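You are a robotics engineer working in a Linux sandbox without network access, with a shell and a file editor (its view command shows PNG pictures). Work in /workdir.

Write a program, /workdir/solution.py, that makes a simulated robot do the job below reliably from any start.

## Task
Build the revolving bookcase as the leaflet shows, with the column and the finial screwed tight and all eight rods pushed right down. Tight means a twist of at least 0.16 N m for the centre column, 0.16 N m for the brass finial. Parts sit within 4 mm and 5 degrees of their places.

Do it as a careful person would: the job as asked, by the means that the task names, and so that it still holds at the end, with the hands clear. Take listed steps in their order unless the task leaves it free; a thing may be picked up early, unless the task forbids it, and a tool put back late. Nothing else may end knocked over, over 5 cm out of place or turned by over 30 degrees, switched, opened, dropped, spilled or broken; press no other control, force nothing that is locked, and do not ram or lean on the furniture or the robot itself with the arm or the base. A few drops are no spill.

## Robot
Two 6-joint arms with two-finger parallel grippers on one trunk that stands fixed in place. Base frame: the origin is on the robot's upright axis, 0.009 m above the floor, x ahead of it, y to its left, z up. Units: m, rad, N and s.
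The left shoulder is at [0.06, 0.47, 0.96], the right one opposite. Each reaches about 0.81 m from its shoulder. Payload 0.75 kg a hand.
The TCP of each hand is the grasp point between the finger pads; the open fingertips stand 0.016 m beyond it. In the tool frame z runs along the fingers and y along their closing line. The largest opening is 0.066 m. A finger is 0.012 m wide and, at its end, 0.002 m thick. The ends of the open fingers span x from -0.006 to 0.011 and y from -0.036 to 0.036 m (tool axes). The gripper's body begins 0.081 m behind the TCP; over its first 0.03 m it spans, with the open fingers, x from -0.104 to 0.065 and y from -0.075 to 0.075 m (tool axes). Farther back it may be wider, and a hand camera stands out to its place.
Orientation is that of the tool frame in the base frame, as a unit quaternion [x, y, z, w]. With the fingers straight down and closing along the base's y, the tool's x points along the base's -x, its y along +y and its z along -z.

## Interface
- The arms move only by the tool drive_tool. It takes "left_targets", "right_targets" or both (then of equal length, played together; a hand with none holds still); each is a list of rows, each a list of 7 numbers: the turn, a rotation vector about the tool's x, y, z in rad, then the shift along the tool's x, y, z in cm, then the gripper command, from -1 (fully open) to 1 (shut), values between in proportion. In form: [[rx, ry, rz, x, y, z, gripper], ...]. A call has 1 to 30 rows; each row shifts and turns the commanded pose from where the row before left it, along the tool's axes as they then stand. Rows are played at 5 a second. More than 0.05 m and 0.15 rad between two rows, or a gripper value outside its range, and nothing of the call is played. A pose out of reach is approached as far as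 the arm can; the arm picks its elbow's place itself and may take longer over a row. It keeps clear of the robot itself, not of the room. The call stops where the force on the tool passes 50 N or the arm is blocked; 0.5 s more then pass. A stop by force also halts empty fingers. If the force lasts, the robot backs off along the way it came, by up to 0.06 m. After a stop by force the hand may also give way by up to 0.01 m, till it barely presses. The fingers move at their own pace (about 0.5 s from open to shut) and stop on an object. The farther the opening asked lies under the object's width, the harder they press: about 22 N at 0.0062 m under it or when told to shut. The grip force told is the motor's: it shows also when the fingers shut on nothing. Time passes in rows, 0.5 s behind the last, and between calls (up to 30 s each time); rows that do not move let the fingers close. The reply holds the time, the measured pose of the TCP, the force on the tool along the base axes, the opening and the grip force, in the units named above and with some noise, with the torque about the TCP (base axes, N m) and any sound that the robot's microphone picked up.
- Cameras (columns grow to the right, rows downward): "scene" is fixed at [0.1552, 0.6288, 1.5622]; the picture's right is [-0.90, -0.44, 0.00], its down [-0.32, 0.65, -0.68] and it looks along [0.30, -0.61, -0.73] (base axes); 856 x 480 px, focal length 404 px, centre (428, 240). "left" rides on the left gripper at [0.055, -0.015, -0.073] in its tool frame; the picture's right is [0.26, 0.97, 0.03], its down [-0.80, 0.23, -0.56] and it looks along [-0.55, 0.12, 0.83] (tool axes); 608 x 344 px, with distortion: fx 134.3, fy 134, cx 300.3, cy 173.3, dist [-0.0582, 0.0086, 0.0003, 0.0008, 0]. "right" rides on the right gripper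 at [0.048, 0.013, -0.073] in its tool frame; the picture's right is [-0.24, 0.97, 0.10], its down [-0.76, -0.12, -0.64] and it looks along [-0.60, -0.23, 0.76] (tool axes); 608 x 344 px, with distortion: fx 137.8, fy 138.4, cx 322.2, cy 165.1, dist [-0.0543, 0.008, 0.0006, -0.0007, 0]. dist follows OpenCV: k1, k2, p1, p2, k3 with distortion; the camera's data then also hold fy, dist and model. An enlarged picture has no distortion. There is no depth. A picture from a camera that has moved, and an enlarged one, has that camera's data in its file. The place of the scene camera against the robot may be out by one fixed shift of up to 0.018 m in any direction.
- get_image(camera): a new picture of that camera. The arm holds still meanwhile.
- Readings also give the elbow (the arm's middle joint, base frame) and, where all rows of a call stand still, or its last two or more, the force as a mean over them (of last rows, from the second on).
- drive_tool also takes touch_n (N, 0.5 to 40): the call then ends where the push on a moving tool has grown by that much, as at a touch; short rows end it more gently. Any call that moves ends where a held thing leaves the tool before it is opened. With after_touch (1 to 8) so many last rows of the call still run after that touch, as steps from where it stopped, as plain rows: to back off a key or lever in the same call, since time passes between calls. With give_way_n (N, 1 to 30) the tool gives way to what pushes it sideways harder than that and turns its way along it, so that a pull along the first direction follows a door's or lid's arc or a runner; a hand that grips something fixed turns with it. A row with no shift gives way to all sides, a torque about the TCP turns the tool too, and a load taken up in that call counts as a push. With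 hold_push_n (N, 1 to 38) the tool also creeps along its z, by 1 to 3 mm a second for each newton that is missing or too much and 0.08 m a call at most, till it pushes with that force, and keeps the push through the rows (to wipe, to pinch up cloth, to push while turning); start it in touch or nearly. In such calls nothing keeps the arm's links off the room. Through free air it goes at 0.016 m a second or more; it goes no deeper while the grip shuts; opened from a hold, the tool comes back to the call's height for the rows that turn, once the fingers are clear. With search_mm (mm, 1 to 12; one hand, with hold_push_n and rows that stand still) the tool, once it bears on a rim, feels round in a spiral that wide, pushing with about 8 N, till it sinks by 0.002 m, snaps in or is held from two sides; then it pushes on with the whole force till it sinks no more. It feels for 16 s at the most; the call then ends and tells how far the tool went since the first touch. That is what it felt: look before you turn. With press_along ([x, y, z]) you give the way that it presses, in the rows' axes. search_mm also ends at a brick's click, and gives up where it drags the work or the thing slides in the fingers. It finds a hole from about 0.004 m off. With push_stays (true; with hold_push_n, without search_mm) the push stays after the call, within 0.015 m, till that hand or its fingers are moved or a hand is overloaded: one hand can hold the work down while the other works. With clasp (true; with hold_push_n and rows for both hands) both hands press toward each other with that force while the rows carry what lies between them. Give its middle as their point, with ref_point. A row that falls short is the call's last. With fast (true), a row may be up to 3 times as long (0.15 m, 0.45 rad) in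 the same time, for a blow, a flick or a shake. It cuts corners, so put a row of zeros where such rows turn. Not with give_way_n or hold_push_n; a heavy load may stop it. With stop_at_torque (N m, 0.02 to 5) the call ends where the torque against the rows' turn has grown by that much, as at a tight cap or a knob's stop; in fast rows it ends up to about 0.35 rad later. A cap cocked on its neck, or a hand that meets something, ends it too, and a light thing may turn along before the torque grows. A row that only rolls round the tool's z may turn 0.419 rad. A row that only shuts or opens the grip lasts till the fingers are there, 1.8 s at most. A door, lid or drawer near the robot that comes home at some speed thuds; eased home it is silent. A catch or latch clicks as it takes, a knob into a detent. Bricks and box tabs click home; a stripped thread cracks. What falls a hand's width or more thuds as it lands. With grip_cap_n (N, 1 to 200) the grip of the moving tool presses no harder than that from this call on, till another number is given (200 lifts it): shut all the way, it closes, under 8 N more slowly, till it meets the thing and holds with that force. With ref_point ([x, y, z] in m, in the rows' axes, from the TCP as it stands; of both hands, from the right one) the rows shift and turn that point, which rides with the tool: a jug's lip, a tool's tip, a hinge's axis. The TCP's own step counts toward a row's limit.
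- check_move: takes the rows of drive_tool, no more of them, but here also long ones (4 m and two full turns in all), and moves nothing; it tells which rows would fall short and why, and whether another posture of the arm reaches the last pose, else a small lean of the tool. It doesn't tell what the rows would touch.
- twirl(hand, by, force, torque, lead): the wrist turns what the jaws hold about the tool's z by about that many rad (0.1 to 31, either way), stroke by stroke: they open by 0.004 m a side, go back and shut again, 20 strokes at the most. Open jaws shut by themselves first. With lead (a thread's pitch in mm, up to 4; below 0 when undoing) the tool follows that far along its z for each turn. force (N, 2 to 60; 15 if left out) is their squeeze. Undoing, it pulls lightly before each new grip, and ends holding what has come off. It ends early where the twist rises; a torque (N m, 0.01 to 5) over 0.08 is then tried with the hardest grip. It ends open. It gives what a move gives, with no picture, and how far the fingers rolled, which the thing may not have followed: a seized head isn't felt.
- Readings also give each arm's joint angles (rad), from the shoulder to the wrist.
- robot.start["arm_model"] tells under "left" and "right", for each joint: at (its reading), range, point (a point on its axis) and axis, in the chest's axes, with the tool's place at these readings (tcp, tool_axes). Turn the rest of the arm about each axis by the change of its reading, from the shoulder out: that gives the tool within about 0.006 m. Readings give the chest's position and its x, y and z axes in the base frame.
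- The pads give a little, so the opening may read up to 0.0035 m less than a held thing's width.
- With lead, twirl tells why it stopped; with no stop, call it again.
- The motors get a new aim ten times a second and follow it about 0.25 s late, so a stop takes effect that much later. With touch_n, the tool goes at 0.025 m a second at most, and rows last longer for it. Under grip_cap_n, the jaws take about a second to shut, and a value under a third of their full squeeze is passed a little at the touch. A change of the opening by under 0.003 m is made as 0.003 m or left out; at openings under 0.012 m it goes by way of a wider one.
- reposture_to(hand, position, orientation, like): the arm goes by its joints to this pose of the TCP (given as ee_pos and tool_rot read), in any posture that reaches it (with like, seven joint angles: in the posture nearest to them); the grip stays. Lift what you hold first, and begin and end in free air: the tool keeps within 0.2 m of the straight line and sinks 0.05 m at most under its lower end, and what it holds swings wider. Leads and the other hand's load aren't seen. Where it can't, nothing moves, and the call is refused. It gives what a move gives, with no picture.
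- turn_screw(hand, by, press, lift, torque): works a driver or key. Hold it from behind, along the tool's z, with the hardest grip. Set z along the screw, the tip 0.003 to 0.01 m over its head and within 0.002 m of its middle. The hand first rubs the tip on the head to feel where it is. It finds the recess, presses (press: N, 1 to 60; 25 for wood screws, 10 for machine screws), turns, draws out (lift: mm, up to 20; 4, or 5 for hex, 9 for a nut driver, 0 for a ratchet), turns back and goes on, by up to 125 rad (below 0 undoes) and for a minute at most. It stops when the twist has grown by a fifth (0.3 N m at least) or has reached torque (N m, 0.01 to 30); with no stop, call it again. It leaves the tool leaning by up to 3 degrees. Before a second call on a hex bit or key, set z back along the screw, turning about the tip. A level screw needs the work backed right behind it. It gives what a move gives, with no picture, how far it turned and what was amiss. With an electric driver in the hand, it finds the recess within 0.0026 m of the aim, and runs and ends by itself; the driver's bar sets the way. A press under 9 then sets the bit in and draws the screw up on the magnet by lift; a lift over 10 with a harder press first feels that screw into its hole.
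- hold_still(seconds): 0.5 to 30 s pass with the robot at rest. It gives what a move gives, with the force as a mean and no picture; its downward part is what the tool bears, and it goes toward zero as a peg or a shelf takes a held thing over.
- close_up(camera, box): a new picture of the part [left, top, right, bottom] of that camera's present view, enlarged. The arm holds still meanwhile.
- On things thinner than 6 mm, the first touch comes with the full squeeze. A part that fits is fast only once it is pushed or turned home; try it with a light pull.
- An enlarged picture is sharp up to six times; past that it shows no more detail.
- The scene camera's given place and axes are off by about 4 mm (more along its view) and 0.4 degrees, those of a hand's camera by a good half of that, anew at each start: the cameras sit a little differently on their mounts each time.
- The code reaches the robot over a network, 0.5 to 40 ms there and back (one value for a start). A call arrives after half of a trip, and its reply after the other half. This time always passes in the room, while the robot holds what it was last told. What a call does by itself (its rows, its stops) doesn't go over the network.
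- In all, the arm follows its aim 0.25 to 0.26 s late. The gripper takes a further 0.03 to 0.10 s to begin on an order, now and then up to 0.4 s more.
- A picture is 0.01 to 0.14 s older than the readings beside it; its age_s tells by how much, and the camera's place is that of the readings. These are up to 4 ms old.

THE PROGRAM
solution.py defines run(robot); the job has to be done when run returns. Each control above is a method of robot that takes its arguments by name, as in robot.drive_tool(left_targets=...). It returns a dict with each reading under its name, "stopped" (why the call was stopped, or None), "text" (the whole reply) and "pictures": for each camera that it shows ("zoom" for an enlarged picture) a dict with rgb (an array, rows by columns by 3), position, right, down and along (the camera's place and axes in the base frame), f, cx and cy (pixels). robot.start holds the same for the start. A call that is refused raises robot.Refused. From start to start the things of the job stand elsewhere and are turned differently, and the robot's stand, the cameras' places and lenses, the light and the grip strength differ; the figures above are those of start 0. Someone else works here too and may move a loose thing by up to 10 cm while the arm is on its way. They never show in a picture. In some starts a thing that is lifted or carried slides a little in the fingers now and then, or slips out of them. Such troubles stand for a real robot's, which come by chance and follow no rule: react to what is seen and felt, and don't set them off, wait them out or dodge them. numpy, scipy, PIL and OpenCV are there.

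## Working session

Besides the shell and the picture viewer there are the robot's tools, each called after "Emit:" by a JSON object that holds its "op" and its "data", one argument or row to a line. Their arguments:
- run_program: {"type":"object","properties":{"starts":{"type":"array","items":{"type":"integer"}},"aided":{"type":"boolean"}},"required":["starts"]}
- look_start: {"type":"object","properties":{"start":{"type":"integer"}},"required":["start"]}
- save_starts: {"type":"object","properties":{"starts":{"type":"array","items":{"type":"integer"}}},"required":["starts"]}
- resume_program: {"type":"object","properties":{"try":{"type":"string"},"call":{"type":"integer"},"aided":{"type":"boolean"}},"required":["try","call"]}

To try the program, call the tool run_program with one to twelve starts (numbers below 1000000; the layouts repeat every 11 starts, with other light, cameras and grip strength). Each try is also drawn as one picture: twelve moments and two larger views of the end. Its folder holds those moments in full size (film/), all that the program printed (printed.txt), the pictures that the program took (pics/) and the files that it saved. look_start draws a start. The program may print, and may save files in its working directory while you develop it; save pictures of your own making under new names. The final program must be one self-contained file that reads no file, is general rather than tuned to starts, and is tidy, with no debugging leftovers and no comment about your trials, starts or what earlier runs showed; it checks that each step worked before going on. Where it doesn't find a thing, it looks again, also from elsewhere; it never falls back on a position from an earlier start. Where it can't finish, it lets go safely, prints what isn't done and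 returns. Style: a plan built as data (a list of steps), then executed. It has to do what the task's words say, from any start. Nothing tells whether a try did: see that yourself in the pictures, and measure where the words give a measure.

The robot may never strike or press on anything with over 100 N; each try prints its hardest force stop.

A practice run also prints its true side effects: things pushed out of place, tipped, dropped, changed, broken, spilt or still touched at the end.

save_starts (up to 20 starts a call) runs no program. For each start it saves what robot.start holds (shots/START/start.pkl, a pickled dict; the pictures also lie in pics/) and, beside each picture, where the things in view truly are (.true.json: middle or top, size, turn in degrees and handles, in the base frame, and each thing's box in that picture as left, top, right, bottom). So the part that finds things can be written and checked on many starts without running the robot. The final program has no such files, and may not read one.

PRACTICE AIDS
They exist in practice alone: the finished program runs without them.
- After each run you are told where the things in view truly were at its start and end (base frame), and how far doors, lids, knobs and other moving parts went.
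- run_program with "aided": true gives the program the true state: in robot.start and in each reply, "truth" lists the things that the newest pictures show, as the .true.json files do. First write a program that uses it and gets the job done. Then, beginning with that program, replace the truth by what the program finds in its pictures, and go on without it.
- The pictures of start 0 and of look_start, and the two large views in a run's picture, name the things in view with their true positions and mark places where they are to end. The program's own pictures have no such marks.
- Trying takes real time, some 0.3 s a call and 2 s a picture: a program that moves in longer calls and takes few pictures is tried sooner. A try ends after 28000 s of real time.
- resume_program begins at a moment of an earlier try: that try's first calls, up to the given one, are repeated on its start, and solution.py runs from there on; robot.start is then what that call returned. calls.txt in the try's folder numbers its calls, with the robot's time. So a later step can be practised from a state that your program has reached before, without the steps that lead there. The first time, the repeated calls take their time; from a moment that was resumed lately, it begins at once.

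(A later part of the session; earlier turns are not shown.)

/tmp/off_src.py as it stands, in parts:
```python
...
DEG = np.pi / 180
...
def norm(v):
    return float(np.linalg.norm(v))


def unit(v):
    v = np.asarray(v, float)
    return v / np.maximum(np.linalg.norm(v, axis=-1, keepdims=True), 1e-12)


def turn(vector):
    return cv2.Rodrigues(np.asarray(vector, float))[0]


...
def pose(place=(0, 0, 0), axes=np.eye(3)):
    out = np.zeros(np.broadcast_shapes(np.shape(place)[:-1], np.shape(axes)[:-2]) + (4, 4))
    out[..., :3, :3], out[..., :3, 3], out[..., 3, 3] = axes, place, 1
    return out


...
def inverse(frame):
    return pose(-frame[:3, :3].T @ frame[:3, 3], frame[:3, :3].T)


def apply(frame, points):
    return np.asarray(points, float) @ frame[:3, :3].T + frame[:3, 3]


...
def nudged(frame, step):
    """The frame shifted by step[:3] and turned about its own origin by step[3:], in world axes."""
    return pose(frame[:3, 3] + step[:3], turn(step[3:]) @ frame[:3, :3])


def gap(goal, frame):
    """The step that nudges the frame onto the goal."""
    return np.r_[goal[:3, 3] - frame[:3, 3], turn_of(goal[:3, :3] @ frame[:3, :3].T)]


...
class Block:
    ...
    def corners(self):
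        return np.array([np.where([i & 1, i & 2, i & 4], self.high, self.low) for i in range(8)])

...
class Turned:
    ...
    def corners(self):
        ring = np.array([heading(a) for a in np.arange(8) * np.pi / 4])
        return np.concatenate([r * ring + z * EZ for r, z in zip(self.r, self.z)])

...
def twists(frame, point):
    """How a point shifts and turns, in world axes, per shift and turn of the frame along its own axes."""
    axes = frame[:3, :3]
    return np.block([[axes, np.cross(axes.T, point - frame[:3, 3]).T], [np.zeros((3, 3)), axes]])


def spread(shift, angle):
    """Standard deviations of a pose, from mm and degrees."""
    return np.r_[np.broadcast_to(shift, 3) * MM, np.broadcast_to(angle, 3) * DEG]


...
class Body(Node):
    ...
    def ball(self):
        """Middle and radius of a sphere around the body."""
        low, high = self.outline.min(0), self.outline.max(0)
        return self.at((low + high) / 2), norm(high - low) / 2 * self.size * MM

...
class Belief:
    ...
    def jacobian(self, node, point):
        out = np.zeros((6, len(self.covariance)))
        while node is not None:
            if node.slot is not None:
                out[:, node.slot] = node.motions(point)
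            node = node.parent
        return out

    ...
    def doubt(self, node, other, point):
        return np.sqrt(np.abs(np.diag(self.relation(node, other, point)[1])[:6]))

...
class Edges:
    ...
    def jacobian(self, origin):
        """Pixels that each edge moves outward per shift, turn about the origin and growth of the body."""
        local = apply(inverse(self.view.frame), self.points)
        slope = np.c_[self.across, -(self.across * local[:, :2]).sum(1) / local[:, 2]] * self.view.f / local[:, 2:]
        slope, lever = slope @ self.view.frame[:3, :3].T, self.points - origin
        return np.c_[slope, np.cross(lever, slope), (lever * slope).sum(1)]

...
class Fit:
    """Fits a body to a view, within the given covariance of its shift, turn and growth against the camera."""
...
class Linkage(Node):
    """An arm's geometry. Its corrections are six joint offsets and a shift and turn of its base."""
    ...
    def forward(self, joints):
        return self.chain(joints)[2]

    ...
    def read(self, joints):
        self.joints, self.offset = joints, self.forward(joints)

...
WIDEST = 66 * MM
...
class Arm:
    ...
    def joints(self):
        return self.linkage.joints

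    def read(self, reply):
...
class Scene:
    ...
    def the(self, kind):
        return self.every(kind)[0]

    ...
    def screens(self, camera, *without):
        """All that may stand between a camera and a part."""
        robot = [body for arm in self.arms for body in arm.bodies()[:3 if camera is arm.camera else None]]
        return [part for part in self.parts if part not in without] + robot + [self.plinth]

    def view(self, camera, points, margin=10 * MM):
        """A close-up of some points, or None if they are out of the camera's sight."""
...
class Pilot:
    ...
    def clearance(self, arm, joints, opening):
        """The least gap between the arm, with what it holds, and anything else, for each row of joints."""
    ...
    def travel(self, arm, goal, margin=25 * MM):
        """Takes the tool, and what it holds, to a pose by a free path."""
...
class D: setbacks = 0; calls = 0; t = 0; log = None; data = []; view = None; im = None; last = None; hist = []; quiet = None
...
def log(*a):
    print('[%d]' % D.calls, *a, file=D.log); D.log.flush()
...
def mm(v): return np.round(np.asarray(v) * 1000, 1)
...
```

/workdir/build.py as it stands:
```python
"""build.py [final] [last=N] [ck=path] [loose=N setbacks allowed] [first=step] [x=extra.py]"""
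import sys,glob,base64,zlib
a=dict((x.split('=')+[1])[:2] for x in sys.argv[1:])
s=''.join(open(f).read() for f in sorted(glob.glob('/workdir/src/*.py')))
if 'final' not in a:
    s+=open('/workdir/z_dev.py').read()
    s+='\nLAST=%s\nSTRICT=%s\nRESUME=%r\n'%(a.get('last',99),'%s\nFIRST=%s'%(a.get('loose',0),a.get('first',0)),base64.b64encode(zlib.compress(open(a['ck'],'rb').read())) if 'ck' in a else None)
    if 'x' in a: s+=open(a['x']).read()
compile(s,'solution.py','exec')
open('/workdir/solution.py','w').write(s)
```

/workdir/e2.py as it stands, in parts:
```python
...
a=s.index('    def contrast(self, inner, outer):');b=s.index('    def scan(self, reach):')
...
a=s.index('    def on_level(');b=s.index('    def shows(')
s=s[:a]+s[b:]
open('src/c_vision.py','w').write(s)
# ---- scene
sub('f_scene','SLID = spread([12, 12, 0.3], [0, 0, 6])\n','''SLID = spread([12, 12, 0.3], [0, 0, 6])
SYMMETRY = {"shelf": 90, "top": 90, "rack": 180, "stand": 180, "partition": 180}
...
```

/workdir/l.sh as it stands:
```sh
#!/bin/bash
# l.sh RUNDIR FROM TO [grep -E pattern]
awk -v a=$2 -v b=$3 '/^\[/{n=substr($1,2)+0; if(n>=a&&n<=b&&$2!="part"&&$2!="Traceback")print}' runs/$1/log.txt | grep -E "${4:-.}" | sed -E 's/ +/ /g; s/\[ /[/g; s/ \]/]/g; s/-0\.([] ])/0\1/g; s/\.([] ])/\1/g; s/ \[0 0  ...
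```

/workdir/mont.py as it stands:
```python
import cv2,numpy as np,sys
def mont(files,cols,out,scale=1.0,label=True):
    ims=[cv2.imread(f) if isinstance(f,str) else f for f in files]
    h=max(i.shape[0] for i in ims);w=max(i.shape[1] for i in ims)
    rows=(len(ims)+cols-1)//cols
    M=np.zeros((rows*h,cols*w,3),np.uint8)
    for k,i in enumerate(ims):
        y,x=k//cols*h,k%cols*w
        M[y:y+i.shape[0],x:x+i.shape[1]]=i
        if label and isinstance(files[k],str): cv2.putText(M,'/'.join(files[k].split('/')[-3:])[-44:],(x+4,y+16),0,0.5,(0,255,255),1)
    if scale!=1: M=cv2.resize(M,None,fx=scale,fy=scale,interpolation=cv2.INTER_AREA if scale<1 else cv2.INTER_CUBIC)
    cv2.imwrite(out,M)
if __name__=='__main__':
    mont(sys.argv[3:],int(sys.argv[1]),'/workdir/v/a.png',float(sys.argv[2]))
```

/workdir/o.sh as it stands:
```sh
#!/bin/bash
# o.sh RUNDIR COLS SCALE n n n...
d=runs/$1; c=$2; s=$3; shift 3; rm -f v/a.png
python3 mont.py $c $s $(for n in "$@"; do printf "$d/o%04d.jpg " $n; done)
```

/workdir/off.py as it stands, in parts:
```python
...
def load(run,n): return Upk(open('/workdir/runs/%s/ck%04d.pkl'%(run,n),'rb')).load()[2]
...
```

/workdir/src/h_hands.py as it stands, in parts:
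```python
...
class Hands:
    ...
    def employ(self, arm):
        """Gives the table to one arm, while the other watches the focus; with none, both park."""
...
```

```bash
cd /workdir && ./l.sh 033_start214 606 640 | cut -c1-150; echo; ./l.sh 033_start214 820 875 'obs|SETB|take|trav' | cut -c1-150
```

```text
[606] obs scene shelf .77 (.77 n721 s.6) [-.3 .3 0] [0 0 -.3]
[606] obs right shelf .88 (.88 n215 s.4) [0 -.1 0]
[607] obs left column .68 (.68 n199 s1.0) (.65 n199 s.9) [.1 -.2 1.8]
[607] examined column [0 0 77.9] tilt .0
[607] STEP 8 partition 1 in its groove t 1013 cpu 51
[607] take partition [592.4 193.6 749.8] left 1.16 dir [-17 -9 -98] [-.7 1.1 142.6]
[609] travel left [591.2 193.3 942.4] miss [.1 .6 3.8] q [-23 52 31 -13 88 86] cpu .0
[610] obs left partition .65 (.50 n116 s4.3) (.65 n120 s1.4) [4.3 -1.6 .1] [0 .1 -1.1]
[611] glide left [595.6 191.6 927.5] miss [.3 1.2 -.6] [.3 .1 .2] F [-3 1.5 -.1] w 31.6 
[612] obs left partition .77 (.77 n114 s1.6) [-.5 -2.2 .2] [0 0 .4]
[613] glide left [595.1 189.4 896.7] miss [1.9 -.2 5.6] [-.6 -.5 .5] F [0 -.4 .9] w 31.6 
[614] glide left [595.1 189.4 896.7] miss [-1.8 -.7 1.3] [-.1 0 -.3] F [4.9 -2.3 -.1] w 31.6 
[615] obs left partition .65 (.65 n109 s2.3) (.73 n114 s1.3) [.4 1.6 -.4] [0 0 -.3]
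[617] trim 2 off [0 -.1 1.1]
[618] jaws left 7.6 moved [-.5 -.1 0] F [-.7 .3 -.3]
[619] glide left [594.5 197.5 943.4] miss [-.6 -.8 -.3] [.1 0 -.5] F [-6.1 2.5 -2.5] w 7.0 
[620] obs left partition .54 (.70 n73 s3.2) (.54 n73 s1.3)
[621] obs scene partition .48 (.48 n226 s2.9) (.58 n134 s2.4)
[622] obs right partition .54 (.42 n99 s.6) (.56 n67 s2.6)
[623] obs left partition .54 (.70 n60 s1.0) (.56 n77 s1.6)
[624] obs scene partition .54 (.57 n117 s2.3) (.38 n159 s1.3)
[625] obs right partition .52 (.52 n53 s2.2) (.53 n67 s1.2)
[625] SETBACK the partition is not as it was in the fingers sight <- take <- fetch <- fetch_for <- slot_partition <- act
[627] glide left [588.6 202.4 963.3] miss [-.2 .8 4.5] [-.1 -.2 .3] F [7.7 -3.4 -.1] w 7.0 
[629] obs scene shelf .78 (.78 n737 s.6) [-.1 .2 0]
[629] obs right shelf .85 (.85 n218 s.4) [0 -.1 0]
[631] obs scene shelf .78 (.78 n737 s.5) [0 .1 0]
[631] obs left shelf .54 (.38 n193 s4.3) (.78 n189 s7.1)
[631] STEP 8 partition 1 in its groove t 1043 cpu 52
[633] travel left [319.2 112.5 961.4] miss [1.7 -.8 -2.7] q [-51 10 96 -9 61 66] cpu .0
[634] obs left shelf .86 (.86 n189 s1.2) [.1 0 -.2] [.1 .1 .1]
[635] obs scene shelf .77 (.77 n746 s.8) [-.1 0 0]
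[636] obs right shelf .89 (.89 n226 s.7) [0 0 .1] [0 -.1 0]
[637] obs left partition .89 (.89 n59 s1.8) [8.5 -2.7 -.5] [-1.3 -3.8 1.5]
[638] obs scene partition .96 (.96 n229 s1.2) [.6 1.7 .7] [-.2 0 -.1]
[639] obs right partition .97 (.97 n124 s1.3) [0 -.1 -.5] [-.4 .2 -.1]
[640] glide left [319.1 109.3 954.1] miss [-.6 -2.3 0] [-.4 0 0] F [-2.3 2.7 -1.9] w 7.0 

[821] obs scene shelf .64 (.64 n392 s.6) (.65 n392 s.6) [.5 .3 0] [0 0 .2]
[821] obs right shelf .96 (.96 n142 s.7) [-.2 -.1 0]
[826] obs scene shelf .66 (.66 n389 s.4) (.66 n388 s.4) [.3 .1 0]
[826] obs right shelf .96 (.96 n143 s.6) [-.2 -.1 0]
[826] take partition [599.5 53 749.8] left 4.07 dir [-74 -26 -62] [11.5 3.4 135.2]
[828] travel left [600.1 65 935] miss [.5 1.5 1.3] q [-24 58 34 -53 66 -90] cpu .0
[829] obs left partition .01 (.01 n105 s.0) (.12 n64 s1.9)
[830] obs scene partition .06 (.06 n218 s1.6) (.10 n196 s2.8)
[831] obs right partition .01 (.01 n119 s.2) (.02 n122 s.6)
[831] SETBACK the partition is not where it was confirm <- seize <- take <- fetch <- fetch_for <- slot_partition <- act
[836] obs scene shelf .66 (.66 n387 s.3) (.66 n387 s.3) [.2 .1 0]
[836] obs right shelf .96 (.96 n143 s.6) [-.2 -.1 0]
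[838] obs scene shelf .66 (.66 n387 s.3) (.66 n387 s.3) [.2 .1 0]
[838] obs left shelf .83 (.83 n97 s1.8) [-.4 -.4 0] [0 0 -.2]
[839] obs scene rack .59 (.01 n313 s.6) (.59 n344 s3.7) [21.4 -16.5 -.1] [0 0 10]
[839] take partition [633.4 37.6 749.7] left 4.5 dir [-84 -26 -48] [33.6 3.4 133.1]
[840] travel left [635.3 71.4 932.8] miss [-.9 1.1 -3.4] q [-22 59 36 -63 57 -90] cpu .0
[841] obs left partition .85 (.32 n125 s2.4) (.85 n80 s1.6) [-4.7 1.3 -.2] [0 -.1 -.3]
[844] obs left partition .87 (.40 n119 s6.0) (.87 n118 s1.7) [-2.4 3.6 0] [0 -.2 -.2]
[846] obs left partition .43 (.43 n142 s1.3) (.45 n138 s.9)
[847] obs scene partition .54 (.49 n218 s1.7) (.91 n219 s7.0)
[848] obs right partition .42 (.42 n121 s.8) (.40 n121 s.7)
[848] SETBACK the partition is not where it was confirm <- seize <- take <- fetch <- fetch_for <- slot_partition <- act
[853] obs scene shelf .66 (.66 n385 s.4) (.66 n385 s.4) [.3 .2 0] [0 0 .2]
[853] obs right shelf .96 (.96 n143 s.6) [-.2 -.2 0]
[855] obs scene shelf .66 (.66 n388 s.3) (.66 n388 s.3) [.2 .2 0]
[855] obs left shelf .74 (.74 n86 s3.2) (.69 n84 s2.3) [-.8 -.2 .1] [0 0 -.2]
[856] obs scene rack .76 (.76 n306 s3.9) [6.5 -3.3 0] [0 0 .4]
[856] take partition [633.4 39.4 749.4] left 4.37 dir [-74 -26 -62] [32.8 3.4 135.2]
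[857] travel left [634.3 72.5 934.5] miss [1 .9 -6.3] q [-23 58 32 -49 59 -98] cpu .0
[858] obs left partition .52 (.52 n102 s1.9) (.61 n105 s2.1)
[859] obs scene partition .54 (.17 n212 s1.7) (.95 n206 s7.0)
[860] obs right partition .41 (.41 n128 s1.2) (.39 n123 s1.0)
[860] SETBACK the partition is not where it was confirm <- seize <- take <- fetch <- fetch_for <- slot_partition <- act
[865] obs scene shelf .63 (.63 n401 s.6) (.63 n401 s.6) [.7 .1 0] [0 0 .2]
[865] obs right shelf .96 (.96 n142 s.6) [-.2 -.2 0]
[867] obs scene shelf .66 (.66 n388 s.3) (.66 n388 s.3) [.2 .1 0]
[867] obs left shelf .80 (.80 n77 s2.9) [-.8 -.1 0] [0 0 -.2]
[868] obs scene rack .70 (.70 n315 s2.7) (.69 n315 s2.8) [.2 -.8 -.1] [0 0 .1]
[868] take partition [633.7 38.6 749.3] left 4.39 dir [-74 -26 -62] [32.8 3.4 135.1]
[869] travel left [634.5 71.7 934.4] miss [-3.2 .4 -5] q [-23 60 29 -49 60 -99] cpu .0
[870] obs left partition .84 (.84 n94 s1.8) [.4 0 -.1] [0 -.2 -.1]
[873] obs left partition .99 (.88 n86 s5.1) (.99 n93 s2.9) [-.7 6.7 -.3] [0 -.2 -.2]
[875] obs left partition .99 (.17 n97 s3.6) (.99 n61 s1.5) [-4.5 -1.3 -.1] [0 0 -.3]
```

```bash
cd /workdir && ./l.sh 033_start214 660 830 'take|SETB|jaws|YIE' | cut -c1-150;  ./l.sh 033_start214 745 768 | cut -c1-150; ./o.sh 033_start214 3 0.7 620 621 622 759 760 761
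```

```text
[668] jaws left 31.9 moved [-.4 -.4 .1] F [-.9 .7 -1]
[671] take partition [550.7 64 749.9] left 1.99 dir [-50 -9 -86] [25.1 1.1 142.1]
[680] jaws left 7.3 moved [-1.6 -.7 .1] F [6.3 -3.2 .2]
[720] jaws left 31.9 moved F [.3 -1.8 -.3]
[723] take partition [330.8 84 787.2] left .92 dir [-17 0 -98] [-.7 0 142.6]
[732] jaws left 7.0 moved [-.2 .2 -.5] F [-.7 1.1 .9]
[739] jaws left 31.9 moved [0 0 .1] F [.7 -1.2 .3]
[742] take partition [642.9 180.2 749.9] left 3.83 dir [-62 -26 -74] [10.4 3.4 137]
[756] jaws left 7.6 moved [-.3 -.1 .2] F [-5.9 1.8 1.4]
[764] SETBACK the partition is not as it was in the fingers sight <- take <- fetch <- fetch_for <- slot_partition <- act
[804] jaws left 31.9 moved [0 -.1 .1] F [1.8 -1.1 .1]
[807] take partition [330.5 84 786.7] left .91 dir [-17 0 -98] [-.7 0 142.8]
[816] jaws left 7.0 moved F [-1.7 2.1 .2]
[823] jaws left 31.9 moved [-.1 0 0] F [-.1 .2 -.2]
[826] take partition [599.5 53 749.8] left 4.07 dir [-74 -26 -62] [11.5 3.4 135.2]
[745] obs left partition .71 (.71 n104 s3.6) (.81 n105 s1.9) [1 1.4 0] [.2 .6 .7]
[746] glide left [645.3 192 921.9] miss [.5 1.6 3.6] [.5 -.5 .2] F [-6 1.7 -.1] w 31.9 
[747] obs left partition .72 (.72 n105 s1.8) (.75 n103 s1.1) [0 .1 .1] [0 0 .2]
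[748] glide left [645.4 192 891] miss [-1.3 .2 -1.2] [0 .1 0] F [7.5 -1.7 -.4] w 31.9 
[749] obs left partition .89 (.89 n99 s4.8) [-.4 0 .2] [0 -.1 .1]
[755] trim 6 off [.6 -.4 .2]
[756] jaws left 7.6 moved [-.3 -.1 .2] F [-5.9 1.8 1.4]
[757] glide left [645.2 191.7 937.6] miss [-.2 -4.6 2.9] [-.3 -.5 -.2] F [-6.7 1.5 -1.3] w 7.0 
[758] glide left [645.2 191.7 937.6] miss [-1.5 .5 -1.4] [-.2 .2 0] F [4.8 -1.2 -.6] w 7.0 
[759] obs left partition .54 (.58 n71 s2.4) (.61 n66 s2.2)
[760] obs scene partition .20 (.20 n193 s2.5) (.34 n223 s4.2)
[761] obs right partition .17 (.17 n52 s1.5) (.28 n54 s1.9)
[762] obs left partition .54 (.56 n70 s2.4) (.60 n68 s1.7)
[763] obs scene partition .19 (.19 n193 s2.6) (.34 n231 s2.2)
[764] obs right partition .54 (.22 n52 s1.5) (.74 n60 s3.4)
[764] SETBACK the partition is not as it was in the fingers sight <- take <- fetch <- fetch_for <- slot_partition <- act
[766] glide left [638.2 194.2 947.7] miss [2.9 -1.8 11.3] [-.1 -.8 -.1] F [8.2 -2.1 -.6] w 7.0 
[768] obs scene shelf .73 (.73 n475 s.4) (.74 n474 s.3) [.1 .1 0]
[768] obs right shelf .92 (.92 n166 s.9) [-.1 -.3 0]
```

View /workdir/v/a.png

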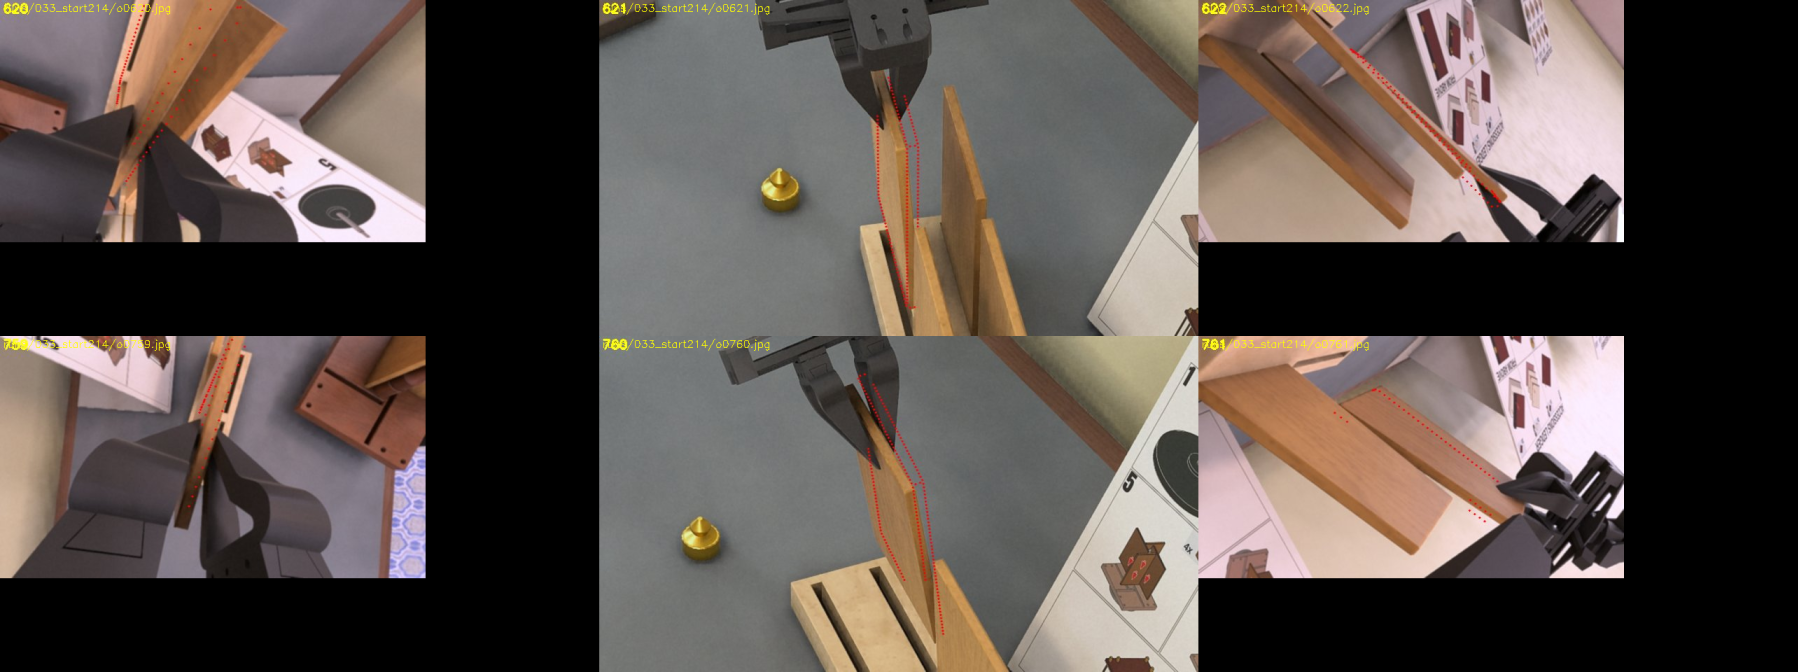

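```bash
cd /workdir && cat > sp.py <<'E'
import re,sys,glob,numpy as np
for d in sorted(glob.glob('runs/%s_start*'%sys.argv[1])):
    t=open(d+'/log.txt').read();R={}
    for cam,k,r,f in re.findall(r'obs (\w+) (\w+) ([\d.]+) \(([^)]*)\)',t):
        s,n,u=f.split()
        if float(s)>.55: R.setdefault(cam,[]).append(float(u[1:]))
    print(d[5:],re.findall(r'STATE size (\S+) table (\S+)',t)[-1],*['%s %.1f %.1f %.1f'%(c,*np.percentile(v,[50,90,98])) for c,v in sorted(R.items())])
E
python3 sp.py 033; cat src/b_tree.py | sed -n 1,200p
```

```text
033_start198 ('0.9740', '730.7') left 1.2 1.7 2.8 right 0.6 1.1 1.7 scene 1.0 1.4 2.0
033_start199 ('1.0517', '734.9') left 1.1 2.1 3.3 right 1.0 1.8 2.7 scene 1.0 2.3 4.7
033_start200 ('0.9696', '732.5') left 0.8 1.6 3.1 right 0.9 1.8 2.8 scene 0.7 1.9 3.9
033_start201 ('0.9369', '737.5') left 0.9 1.9 3.4 right 0.9 1.7 2.9 scene 0.8 2.0 3.3
033_start202 ('0.9544', '741.3') left 1.0 2.4 3.3 right 0.8 1.5 2.3 scene 1.0 2.2 2.8
033_start203 ('0.9659', '744.4') left 1.3 2.9 6.6 right 0.9 1.9 3.5 scene 1.0 2.1 3.3
033_start204 ('0.9648', '738.6') left 1.0 2.1 3.2 right 1.0 2.6 4.1 scene 0.9 2.6 5.1
033_start205 ('1.0473', '733.5') left 0.9 2.2 3.1 right 0.8 2.0 2.9 scene 1.0 2.5 3.6
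033_start206 ('1.0009', '737.7') left 1.1 3.1 6.5 right 1.1 2.4 5.5 scene 1.3 2.5 3.8
033_start207 ('0.9840', '730.5') left 1.0 2.4 3.8 right 0.9 1.9 3.4 scene 1.0 2.6 7.3
033_start208 ('0.9927', '730.3') left 1.3 3.0 5.1 right 0.9 1.8 2.8 scene 1.1 2.7 4.4
033_start214 ('0.9653', '743.2') left 1.1 3.0 4.6 right 0.9 2.0 3.2 scene 0.9 2.1 3.5


# ---------------------------------------------------------------- poses and the doubt about them

def twists(frame, point):
    """How a point shifts and turns, in world axes, per shift and turn of the frame along its own axes."""
    axes = frame[:3, :3]
    return np.block([[axes, np.cross(axes.T, point - frame[:3, 3]).T], [np.zeros((3, 3)), axes]])


def spread(shift, angle):
    """Standard deviations of a pose, from mm and degrees."""
    return np.r_[np.broadcast_to(shift, 3) * MM, np.broadcast_to(angle, 3) * DEG]


class Node:
    """A frame that rides on a parent."""

    def __init__(self, offset, parent=None):
        self.offset, self.parent, self.slot = offset, parent, None

    @property
    def frame(self):
        return self.offset if self.parent is None else self.parent.frame @ self.offset

    @property
    def place(self):
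        return self.frame[:3, 3].copy()

    @property
    def axis(self):
        return self.frame[:3, 2].copy()

    @property
    def yaw(self):
        return bearing(self.frame[:3, 0])

    def motions(self, point):
        return twists(self.frame, point)

    def correct(self, step):
        self.offset = self.offset @ pose(step[:3], turn(step[3:]))


class Body(Node):
    """A shape at a pose."""

    def __init__(self, kind, frame=np.eye(4), size=1.0):
        super().__init__(frame)
        self.kind, self.size, self.shapes, self.outline = kind, size, SHAPES[kind], CORNERS[kind]

    def twin(self, frame, growth=0.0):
        other = copy.copy(self)
        other.offset, other.parent, other.slot, other.size = frame, None, None, self.size * (1 + growth)
        return other

    def filled(self, places):
        """A twin of a holder, in one piece with the parts that stand at the given places in it."""
        other = self.twin(self.frame)
        other.shapes = self.shapes + [Moved(SHAPES[HOLDERS[self.kind][0]][0], place) for place in places]
        other.outline = np.concatenate([shape.corners() for shape in other.shapes])
        return other

    @property
    def play(self):
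        """How far its edges may seem out of place: what stands in a holder is loose, and a lying rod mirrors the table."""
        return 2 * MM if len(self.shapes) > len(SHAPES[self.kind]) else 1 * MM * (self.kind == "rod" and tilt(self.frame) > 1)

    def at(self, points):
        return apply(self.frame, np.asarray(points, float) * self.size * MM)

    def local(self, points):
        return apply(inverse(self.frame), points) / (self.size * MM)

    def corners(self):
        return self.at(self.outline)

    def ball(self):
        """Middle and radius of a sphere around the body."""
        low, high = self.outline.min(0), self.outline.max(0)
        return self.at((low + high) / 2), norm(high - low) / 2 * self.size * MM

    def distance(self, points):
        local = self.local(points)
        return np.min([shape.distance(local) for shape in self.shapes], axis=0) * self.size * MM

    def seat(self, frame):
        """The world pose of a frame that is given in the body's own mm."""
        return self.frame @ pose(frame[..., :3, 3] * self.size * MM, frame[..., :3, :3])


def skin_of(part, frames):
    """Points all over a part that stands at a frame, or at each of several."""
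    points = np.concatenate([shape.skin() for shape in part.shapes]) * part.size * MM
    return points @ np.swapaxes(frames[..., :3, :3], -1, -2) + frames[..., None, :3, 3]


def gaps(points, radii, bodies):
    """The least gap, up to 0.1 m, between each row of spheres and the bodies."""
    out = np.full(points.shape[:2], 0.1)
    radii = np.broadcast_to(radii, out.shape)
    for body in bodies:
        middle, radius = body.ball()
        near = ((points - middle) ** 2).sum(-1) < (radius + radii + 0.06) ** 2
        if near.any():
            out[near] = np.minimum(out[near], body.distance(points[near]) - radii[near])
    return out.min(1)


class Belief:
    """One Kalman filter over the kit's size, the arms' and cameras' calibration and the poses of all parts."""

    def __init__(self):
        self.size, self.nodes = 1.0, []
        self.covariance = np.array([[0.04 ** 2]])

    def add(self, node, deviations):
        count = len(self.covariance)
        node.slot = slice(count, count + len(deviations))
        self.covariance = np.pad(self.covariance, (0, len(deviations)))
        self.nodes.append(node)
        self.reset(node, deviations)
        return node

    def reset(self, node, deviations):
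        self.covariance[node.slot, :] = self.covariance[:, node.slot] = 0
        self.covariance[node.slot, node.slot] = np.diag(np.square(deviations))

    def jacobian(self, node, point):
        out = np.zeros((6, len(self.covariance)))
        while node is not None:
            if node.slot is not None:
                out[:, node.slot] = node.motions(point)
            node = node.parent
        return out

    def loosen(self, node, deviations, about=None):
        """Adds doubt along and about the axes of the given frame."""
        about = node.frame if about is None else about
        root = np.linalg.solve(node.motions(node.place), twists(about, node.place)) * deviations
        self.covariance[node.slot, node.slot] += root @ root.T

    def put(self, node, parent, frame, deviations, about=None):
        """Starts afresh on a node's pose."""
        node.parent, node.offset = parent, inverse(parent.frame) @ frame
        if node.slot is None:
            self.add(node, np.zeros(6))
        self.reset(node, np.zeros(6))
        self.loosen(node, deviations, about)

    def attach(self, node, parent):
        """Lets a node ride on another parent, keeping all that is known of its pose."""
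        frame, point = node.frame, node.place
        change = np.eye(len(self.covariance))
        change[node.slot] = np.linalg.solve(node.motions(point), self.jacobian(node, point) - self.jacobian(parent, point))
        self.covariance = change @ self.covariance @ change.T
        node.parent, node.offset = parent, inverse(parent.frame) @ frame

    def relation(self, node, other, point):
        """Jacobian and covariance of a node's shift at a point, its turn and its growth, against another node."""
        rows = np.vstack([self.jacobian(node, point) - self.jacobian(other, point), np.eye(1, len(self.covariance))])
        return rows, rows @ self.covariance @ rows.T

    def doubt(self, node, other, point):
        return np.sqrt(np.abs(np.diag(self.relation(node, other, point)[1])[:6]))

    def sighting(self, body, camera):
        """As relation, with the error that any one picture of the body has."""
        rows, covariance = self.relation(body, camera, body.place)
        corners = body.corners()
        middle, length = corners.mean(0), np.ptp(corners, axis=0).max()
        error = 0.15 * MM + 0.2 * MM * norm(middle - camera.place)
        root = np.eye(7)
        root[:6, :6] = twists(pose(middle), body.place)
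        root[:3, 6] = body.place - middle
        root = root * np.r_[[error] * 3, [2 * error / length] * 3, 2.5 * error / length]
        return rows, covariance + root @ root.T

    def absorb(self, fit):
        """Takes a fit into account."""
        body, camera = fit.body, fit.view.camera
        seen, done = inverse(fit.view.frame) @ fit.found.frame, 0
        for _ in range(3):
            rows, covariance = self.sighting(body, camera)
            error = np.r_[gap(camera.frame @ seen, body.frame), fit.found.size / body.size - 1]
            gain = self.covariance @ rows.T @ np.linalg.inv(np.eye(7) + fit.information @ covariance)
            step = gain @ (fit.gradient + fit.information @ (error + (rows * done).sum(1)))
            self.correct(step - done)
            done = step
        self.covariance -= gain @ fit.information @ rows @ self.covariance
        self.covariance = (self.covariance + self.covariance.T) / 2
        fit.view.frame = camera.frame

    def correct(self, step):
        self.size *= 1 + step[0]
        for node in self.nodes:
            node.correct(step[node.slot])
            if isinstance(node, Body):
                node.size = self.size
```

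```bash
cd /workdir && cat > t7.py <<'E'
from off import *
for s in (214,203):
    r='033_start%d'%s
    ns=sorted(int(f[-8:-4]) for f in glob.glob('runs/%s/ck*.pkl'%r))
    ref=None
    for n in ns[2::2]:
        j=load(r,n);a=j.scene.arms[0];L=a.linkage
        out=[]
        for q in ([-23,52,31,-13,88,86],[-51,10,96,-9,61,66]):
            L.read(np.array(q)*DEG);p=apply(inverse(j.scene.camera.frame),a.tool.place)
            out+=[mm(p),mm(j.belief.doubt(L,j.scene.camera,a.tool.place)[:3])]
        print(s,n,np.round(L.zero/DEG,1),*out,'%.4f'%j.belief.size)
E
timeout 200 python3 t7.py | sed -E 's/ +/ /g'
```

```text
214 89 [-0.4 0.4 -0.3 2.7 3.5 -1.9] [ -5.2 -273.3 1888.5] [1.1 2. 2.2] [-199.7 -130.8 1733.7] [1. 1.8 2.1] 0.9640
214 249 [-0.4 0.1 -0.1 2.6 3.6 -2. ] [ -4.3 -273.3 1889.3] [0.5 1. 1.1] [-199.5 -130.8 1735.7] [0.5 0.9 1.1] 0.9643
214 330 [-0.4 -0.1 -0.2 2.7 3.6 -2. ] [ -4.4 -273.5 1890.1] [0.4 0.9 1. ] [-199.5 -131. 1736.5] [0.5 0.8 1. ] 0.9648
214 607 [-0.5 -0.1 -0.2 2.7 3.6 -2. ] [ -4.7 -273.8 1889.7] [0.3 0.8 0.9] [-200. -131.5 1736. ] [0.3 0.7 0.8] 0.9653
214 631 [-0.5 -0.1 -0.2 2.7 3.6 -2. ] [ -4.7 -273.8 1889.7] [0.3 0.8 0.8] [-200. -131.5 1736.1] [0.3 0.7 0.8] 0.9654
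214 723 [-0.5 -0.1 -0.1 2.7 3.6 -2.1] [ -4.6 -273.8 1889.1] [0.3 0.7 0.8] [-200. -131.5 1735.6] [0.3 0.6 0.8] 0.9651
214 770 [-0.5 -0.1 -0.2 2.7 3.6 -2.1] [ -4.5 -273.9 1889.5] [0.3 0.7 0.8] [-199.9 -131.7 1735.9] [0.3 0.6 0.8] 0.9655
214 831 [-0.5 -0.1 -0.2 2.7 3.7 -2.1] [ -4.8 -273.9 1889.8] [0.3 0.7 0.8] [-200.1 -131.5 1736.3] [0.3 0.6 0.8] 0.9659
214 848 [-0.5 -0.1 -0.2 2.7 3.7 -2.1] [ -4.8 -273.9 1889.9] [0.3 0.7 0.8] [-200.1 -131.5 1736.3] [0.3 0.6 0.8] 0.9658
214 860 [-0.5 -0.1 -0.2 2.7 3.6 -2.1] [ -4.8 -273.9 1889.8] [0.3 0.7 0.8] [-200. -131.5 1736.2] [0.3 0.6 0.7] 0.9656
214 927 [-0.5 -0.1 -0.2 2.7 3.7 -2.1] [ -5.1 -274. 1891.4] [0.3 0.6 0.7] [-200.1 -131.5 1737.6] [0.3 0.6 0.7] 0.9661
214 1023 [-0.5 -0.1 -0.2 2.7 3.7 -2.1] [ -5.2 -273.8 1890.8] [0.2 0.5 0.6] [-200.1 -131.3 1737. ] [0.2 0.5 0.6] 0.9660
214 1182 [-0.5 -0.3 -0.2 2.6 3.7 -2.1] [ -5.7 -273.8 1890.5] [0.2 0.5 0.6] [-200.9 -131.3 1737.2] [0.2 0.5 0.6] 0.9658
214 1365 [-0.5 -0.3 -0.2 2.6 3.7 -2.1] [ -5.5 -273.7 1890.1] [0.2 0.5 0.5] [-200.8 -131.2 1736.8] [0.2 0.5 0.5] 0.9656
214 1562 [-0.5 -0.3 -0.2 2.6 3.7 -2.1] [ -5.3 -273.8 1889.7] [0.2 0.5 0.5] [-200.6 -131.2 1736.5] [0.2 0.4 0.5] 0.9653
214 1689 [-0.5 -0.3 -0.2 2.6 3.7 -2.1] [ -5.4 -273.9 1889.7] [0.2 0.4 0.5] [-200.8 -131.3 1736.7] [0.2 0.4 0.5] 0.9652
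203 91 [-0.2 0.4 -0.3 2.8 3.6 -1.9] [-185.1 67.6 778.1] [0.6 1. 1.3] [ 98.1 67.9 736.3] [0.6 0.8 1.3] 0.9643
203 266 [-0.2 0.1 -0.1 2.6 3.5 -2. ] [-185.3 66.7 779. ] [0.3 0.4 0.7] [ 98.1 68.3 737.4] [0.3 0.4 0.6] 0.9659
203 342 [-0.2 0. -0.2 2.6 3.6 -1.9] [-184.9 66.4 778.6] [0.3 0.4 0.6] [ 98.4 68.2 737.2] [0.3 0.3 0.5] 0.9660
203 576 [-0.3 0. -0.1 2.6 3.6 -2. ] [-185.2 66.2 778.6] [0.2 0.3 0.5] [ 98.1 68.1 737. ] [0.2 0.3 0.4] 0.9661
203 714 [-0.3 0.1 -0.2 2.7 3.6 -1.9] [-185.1 66.5 779.2] [0.2 0.3 0.4] [ 98.2 68.1 737.7] [0.2 0.3 0.4] 0.9665
203 813 [-0.2 0.1 -0.3 2.7 3.7 -2. ] [-185. 66.9 779.4] [0.2 0.3 0.4] [ 98.3 68. 738.1] [0.1 0.2 0.3] 0.9669
203 880 [-0.2 0.1 -0.3 2.7 3.7 -2. ] [-185. 66.9 779.2] [0.1 0.3 0.4] [ 98.3 67.9 738. ] [0.1 0.2 0.3] 0.9667
203 968 [-0.3 0.1 -0.3 2.7 3.6 -2. ] [-185.1 66.9 779.7] [0.1 0.2 0.3] [ 98.2 68. 738.4] [0.1 0.2 0.3] 0.9671
203 1139 [-0.3 0. -0.3 2.6 3.7 -2. ] [-185.2 66.6 778.4] [0.1 0.2 0.3] [ 98.1 68. 737.1] [0.1 0.2 0.3] 0.9663
203 1357 [-0.3 0. -0.3 2.6 3.7 -2. ] [-184.1 67. 777.9] [0.1 0.2 0.3] [ 99.3 68.6 736.7] [0.1 0.2 0.3] 0.9662
203 1550 [-0.3 -0. -0.3 2.6 3.6 -2. ] [-184.2 66.7 777.6] [0.1 0.2 0.3] [ 99.2 68.5 736.5] [0.1 0.2 0.2] 0.9659
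203 1680 [-0.3 -0. -0.3 2.6 3.6 -2. ] [-184.9 66.5 777.9] [0.1 0.2 0.3] [ 98.6 68.3 736.8] [0.1 0.2 0.2] 0.9659
```

```bash
cd /workdir && cat > xc.py <<'E'

def extra(job):
    scene, arm, out = job.scene, job.scene.arms[0], []
    job.hands.employ(arm)
    near = [scene.the(k) for k in ('shelf', 'rack', 'foot')]
    rng = np.random.default_rng(0)
    while len({o['i'] for o in out}) < 44:
        far = len({o['i'] for o in out}) % 2
        q = rng.uniform([-70, 35 if far else -10, 27, -60, 30, -130], [-10, 62, 50 if far else 110, 60, 110, 130]) * DEG
        T = arm.linkage.forward(q); C = T @ arm.mount
        vis = [p for p in near[:2] if unit(p.ball()[0] - C[:3, 3]) @ (T[:3, :3] @ arm.gaze) > .75 and norm(p.place - C[:3, 3]) < .42]
        if not vis or T[2, 2] > -.5 or job.pilot.clearance(arm, q[None], WIDEST)[0] < .04: continue
        try: job.pilot.travel(arm, T)
        except Setback: continue
        i = D.calls
        for p in vis:
            v = scene.view(arm.camera, p.corners(), .03)
            if v is None: continue
            root = np.zeros((7, 7)); root[:6, :6] = twists(arm.camera.frame, p.place) * spread(3, 1)
            f = Fit(v, p, scene.screens(arm.camera, p), root @ root.T + 1e-9 * np.eye(7))
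            if f.count > 40 and f.support > .6:
                out.append(dict(i=i, q=arm.joints.copy(), kind=p.kind, seen=inverse(v.frame) @ f.found.frame, info=f.information, grad=f.gradient, s=f.support, n=f.count, f=arm.force, tq=arm.torque))
    pickle.dump(out, open('cal.pkl', 'wb'))
E
python3 build.py last=3 loose=3 x=xc.py
```

```text
(no output)
```

Emit:
{"op": "run_program", "data": {
  "starts": [214]
}}

```text
start 214: the program ran to its end; ended at 637 s after 282 calls; force stops 0; side effects: none; picture: runs/035_start214/film.png
truly, at the start (base frame, m): bookcase foot middle [0.541, -0.154, 0.789], turned -99.0 degrees; bearing ring middle [0.383, -0.139, 0.751], turned -19.0 degrees; grooved shelf middle [0.367, 0.204, 0.766], turned -79.0 degrees; partition middle [0.597, 0.195, 0.83], turned -109.0 degrees; partition middle [0.641, 0.18, 0.83], turned -109.0 degrees; partition middle [0.553, 0.068, 0.83], turned -109.0 degrees; partition middle [0.597, 0.053, 0.83], turned -109.0 degrees; top board middle [0.391, -0.406, 0.76], turned -84.0 degrees; gallery rod middle [0.558, -0.291, 0.843], turned -96.0 degrees; gallery rod middle [0.602, -0.296, 0.843], turned -96.0 degrees; gallery rod middle [0.556, -0.338, 0.843], turned -96.0 degrees; gallery rod middle [0.597, -0.345, 0.843], turned -96.0 degrees; gallery rod middle [0.551, -0.389, 0.843], turned -96.0 degrees; gallery rod middle [0.592, -0.392, 0.843], turned -96.0 degrees; gallery rod middle [0.546, -0.434, 0.843], turned -96.0 degrees; gallery rod middle [0.588, -0.438, 0.843], turned -96.0 degrees
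truly, at the end (base frame, m): bookcase foot middle [0.541, -0.154, 0.789], turned -99.0 degrees; bearing ring middle [0.383, -0.139, 0.751], turned -19.0 degrees; grooved shelf middle [0.367, 0.204, 0.766], turned -79.0 degrees; partition middle [0.597, 0.195, 0.83], turned -109.0 degrees; partition middle [0.641, 0.18, 0.83], turned -109.0 degrees; partition middle [0.553, 0.068, 0.83], turned -109.0 degrees; partition middle [0.597, 0.053, 0.83], turned -109.0 degrees; top board middle [0.391, -0.406, 0.76], turned -84.0 degrees; gallery rod middle [0.558, -0.291, 0.843], turned -96.0 degrees; gallery rod middle [0.602, -0.296, 0.843], turned -96.0 degrees; gallery rod middle [0.556, -0.338, 0.843], turned -96.0 degrees; gallery rod middle [0.597, -0.345, 0.843], turned -96.0 degrees; gallery rod middle [0.551, -0.389, 0.843], turned -96.0 degrees; gallery rod middle [0.592, -0.392, 0.843], turned -96.0 degrees; gallery rod middle [0.546, -0.434, 0.843], turned -96.0 degrees; gallery rod middle [0.588, -0.438, 0.843], turned -96.0 degrees
The bookcase is built.
```

```bash
cd /workdir && cat > t8.py <<'E'
from off import *
from scipy.optimize import least_squares
r='035_start214';O=pickle.load(open('runs/%s/cal.pkl'%r,'rb'));n=max(int(f[-8:-4]) for f in glob.glob('runs/%s/ck*.pkl'%r))
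j=load(r,n);a=j.scene.arms[0];P={k:j.scene.the(k) for k in ('shelf','rack')}
for o in O:
    C=np.diag(np.r_[spread(.25,.15)]**2);I=o['info'][:6,:6];w,V=np.linalg.eigh(np.linalg.inv(np.linalg.inv(I+1e-3*np.eye(6))+C));o['W']=(V*np.sqrt(np.abs(w))).T
Q=np.array([o['q'] for o in O]);print(len(O))
L=Linkage(a.shoulder)
def grav(q,pts):
    out=[]
    for x in q:
        T=L.forward(x);out.append(-L.jacobian(x,apply(T,pts))[2])
    return np.array(out)
G=grav(Q,np.array([-.015,0,-.12]));Gw=grav(Q,np.array([0,0,-.2]))
TQ=np.array([np.r_[o['f'],o['tq']]@L.jacobian(o['q'],L.forward(o['q'])[:3,3]) for o in O])
M={'none':[], 'scale':[Q-Q.mean(0)],'grav':[G/G.std(0).clip(1e-3)],'sign':[np.tanh(G/.005)],'fric':[np.sign(TQ)],'sin':[np.sin(Q),np.cos(Q)],'grav+sign':[G/G.std(0).clip(1e-3),np.tanh(G/.005)],'scale+sign':[Q-Q.mean(0),np.tanh(G/.005)]}
def errs(x,F):
    K=Linkage(a.shoulder);K.base=a.linkage.base@pose(x[6:9],turn(x[9:12]))
    T=K.forward(Q+a.linkage.zero+x[:6]+sum(f*x[30+6*i:36+6*i] for i,f in enumerate(F)))@a.camera.offset@pose(x[12:15],turn(x[15:18]))
    W={k:nudged(P[k].frame,x[18+6*i:24+6*i]) for i,k in enumerate(P)}
    return np.array([gap(t@o['seen'],W[o['kind']]) for t,o in zip(T,O)]),T,W
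for name,F in M.items():
    def res(x): return np.r_[np.concatenate([o['W']@e for o,e in zip(O,errs(x,F)[0])]),x/.02]
    s=least_squares(res,np.zeros(30+6*len(F)),loss='soft_l1',f_scale=2,max_nfev=15)
    E,T,W=errs(s.x,F);sh=[o['kind']=='shelf' for o in O]
    print(name,'cost %.0f'%s.cost,'shelf rms',mm(E[sh,:3].std(0)),E[sh,3:].std(0)/DEG,s.x[30:]/DEG)
    if name=='none':
        for o,t,e,g in zip(O,T,E,G):
            d=gap(W[o['kind']]@inverse(o['seen'])@inverse(a.mount),t@inverse(a.mount))
            if norm(o['W']@e)>7: print('  ',o['kind'],np.round(o['q']/DEG),'%.2f'%o['s'],'chi %.0f'%norm(o['W']@e),mm(d[:3]),np.round(d[3:]/DEG,1),mm(g[3:]))
E
timeout 500 python3 t8.py | sed -E 's/ +/ /g'
```

```text
51
none cost 363 shelf rms [1.7 0.4 0.7] [0.13 0.19 0.16] []
 rack [-45. 51. 30. 52. 85. 84.] 0.71 chi 14 [-2.1 -3.4 -0.8] [-0.1 0.7 -0.4] [-52.7 18. 4.4]
 shelf [-39. 47. 26. -36. 106. -88.] 0.84 chi 24 [-4.6 -1.6 0.7] [ 0.2 0.4 -0. ] [31.9 4.9 -1.1]
 shelf [-47. 42. 34. -10. 107. -11.] 0.91 chi 7 [-2. 0.6 0.2] [-0. -0.1 0.1] [10.6 11.4 -2.3]
 shelf [-38. 38. 33. 8. 109. 74.] 0.90 chi 10 [-2.8 -1.1 -0.2] [-0. -0. -0.] [3.5 4.5 0.6]
 shelf [ -53. 50. 29. 29. 107. -115.] 0.79 chi 25 [-6.7 0.3 2. ] [-0.4 -0. -0.2] [-47.5 -9.6 -2.4]
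 shelf [-22. 45. 32. -30. 105. 9.] 0.80 chi 16 [-1.7 -0.7 -0.5] [-0. 0.5 0. ] [41.8 13.4 -7.3]
 rack [-22. 45. 32. -30. 105. 9.] 0.77 chi 10 [-0.8 -0.9 0.4] [ 0.3 0.4 -0. ] [41.8 13.4 -7.3]
 shelf [-42. 37. 35. 11. 98. -71.] 0.87 chi 8 [-1.9 1.2 1.7] [-0.4 0. -0. ] [-28.3 18.3 -1.5]
scale cost 330 shelf rms [1.6 0.5 0.6] [0.14 0.17 0.13] [-0.28 -0.13 -0.02 0.1 0.29 -0.01]
grav cost 352 shelf rms [1.7 0.5 0.7] [0.12 0.2 0.16] [-0. -0.04 -0.01 0.07 0.05 0.06]
sign cost 354 shelf rms [1.7 0.4 0.7] [0.11 0.18 0.15] [-0. 0.02 -0.18 0.05 0.03 0.1 ]
fric cost 346 shelf rms [1.7 0.5 0.6] [0.13 0.19 0.16] [-0.01 0.03 -0.05 -0.01 0.08 -0.01]
sin cost 279 shelf rms [1.3 0.7 0.6] [0.14 0.16 0.14] [ 0.39 -0.03 -0.9 -0.04 -0.19 0.05 -0.68 0.07 -0.17 -0.09 -0.21 -0.09]
grav+sign cost 349 shelf rms [1.7 0.5 0.7] [0.12 0.2 0.16] [-0. -0.03 -0.01 0.05 0.03 -0.01 0. 0.28 -0.19 0.03 0.03 0.13]
scale+sign cost 324 shelf rms [1.6 0.5 0.6] [0.12 0.17 0.13] [-0.27 -0.14 0.01 0.06 0.3 -0. -0. 0.01 -0.16 0.02 0.04 0.07]
```

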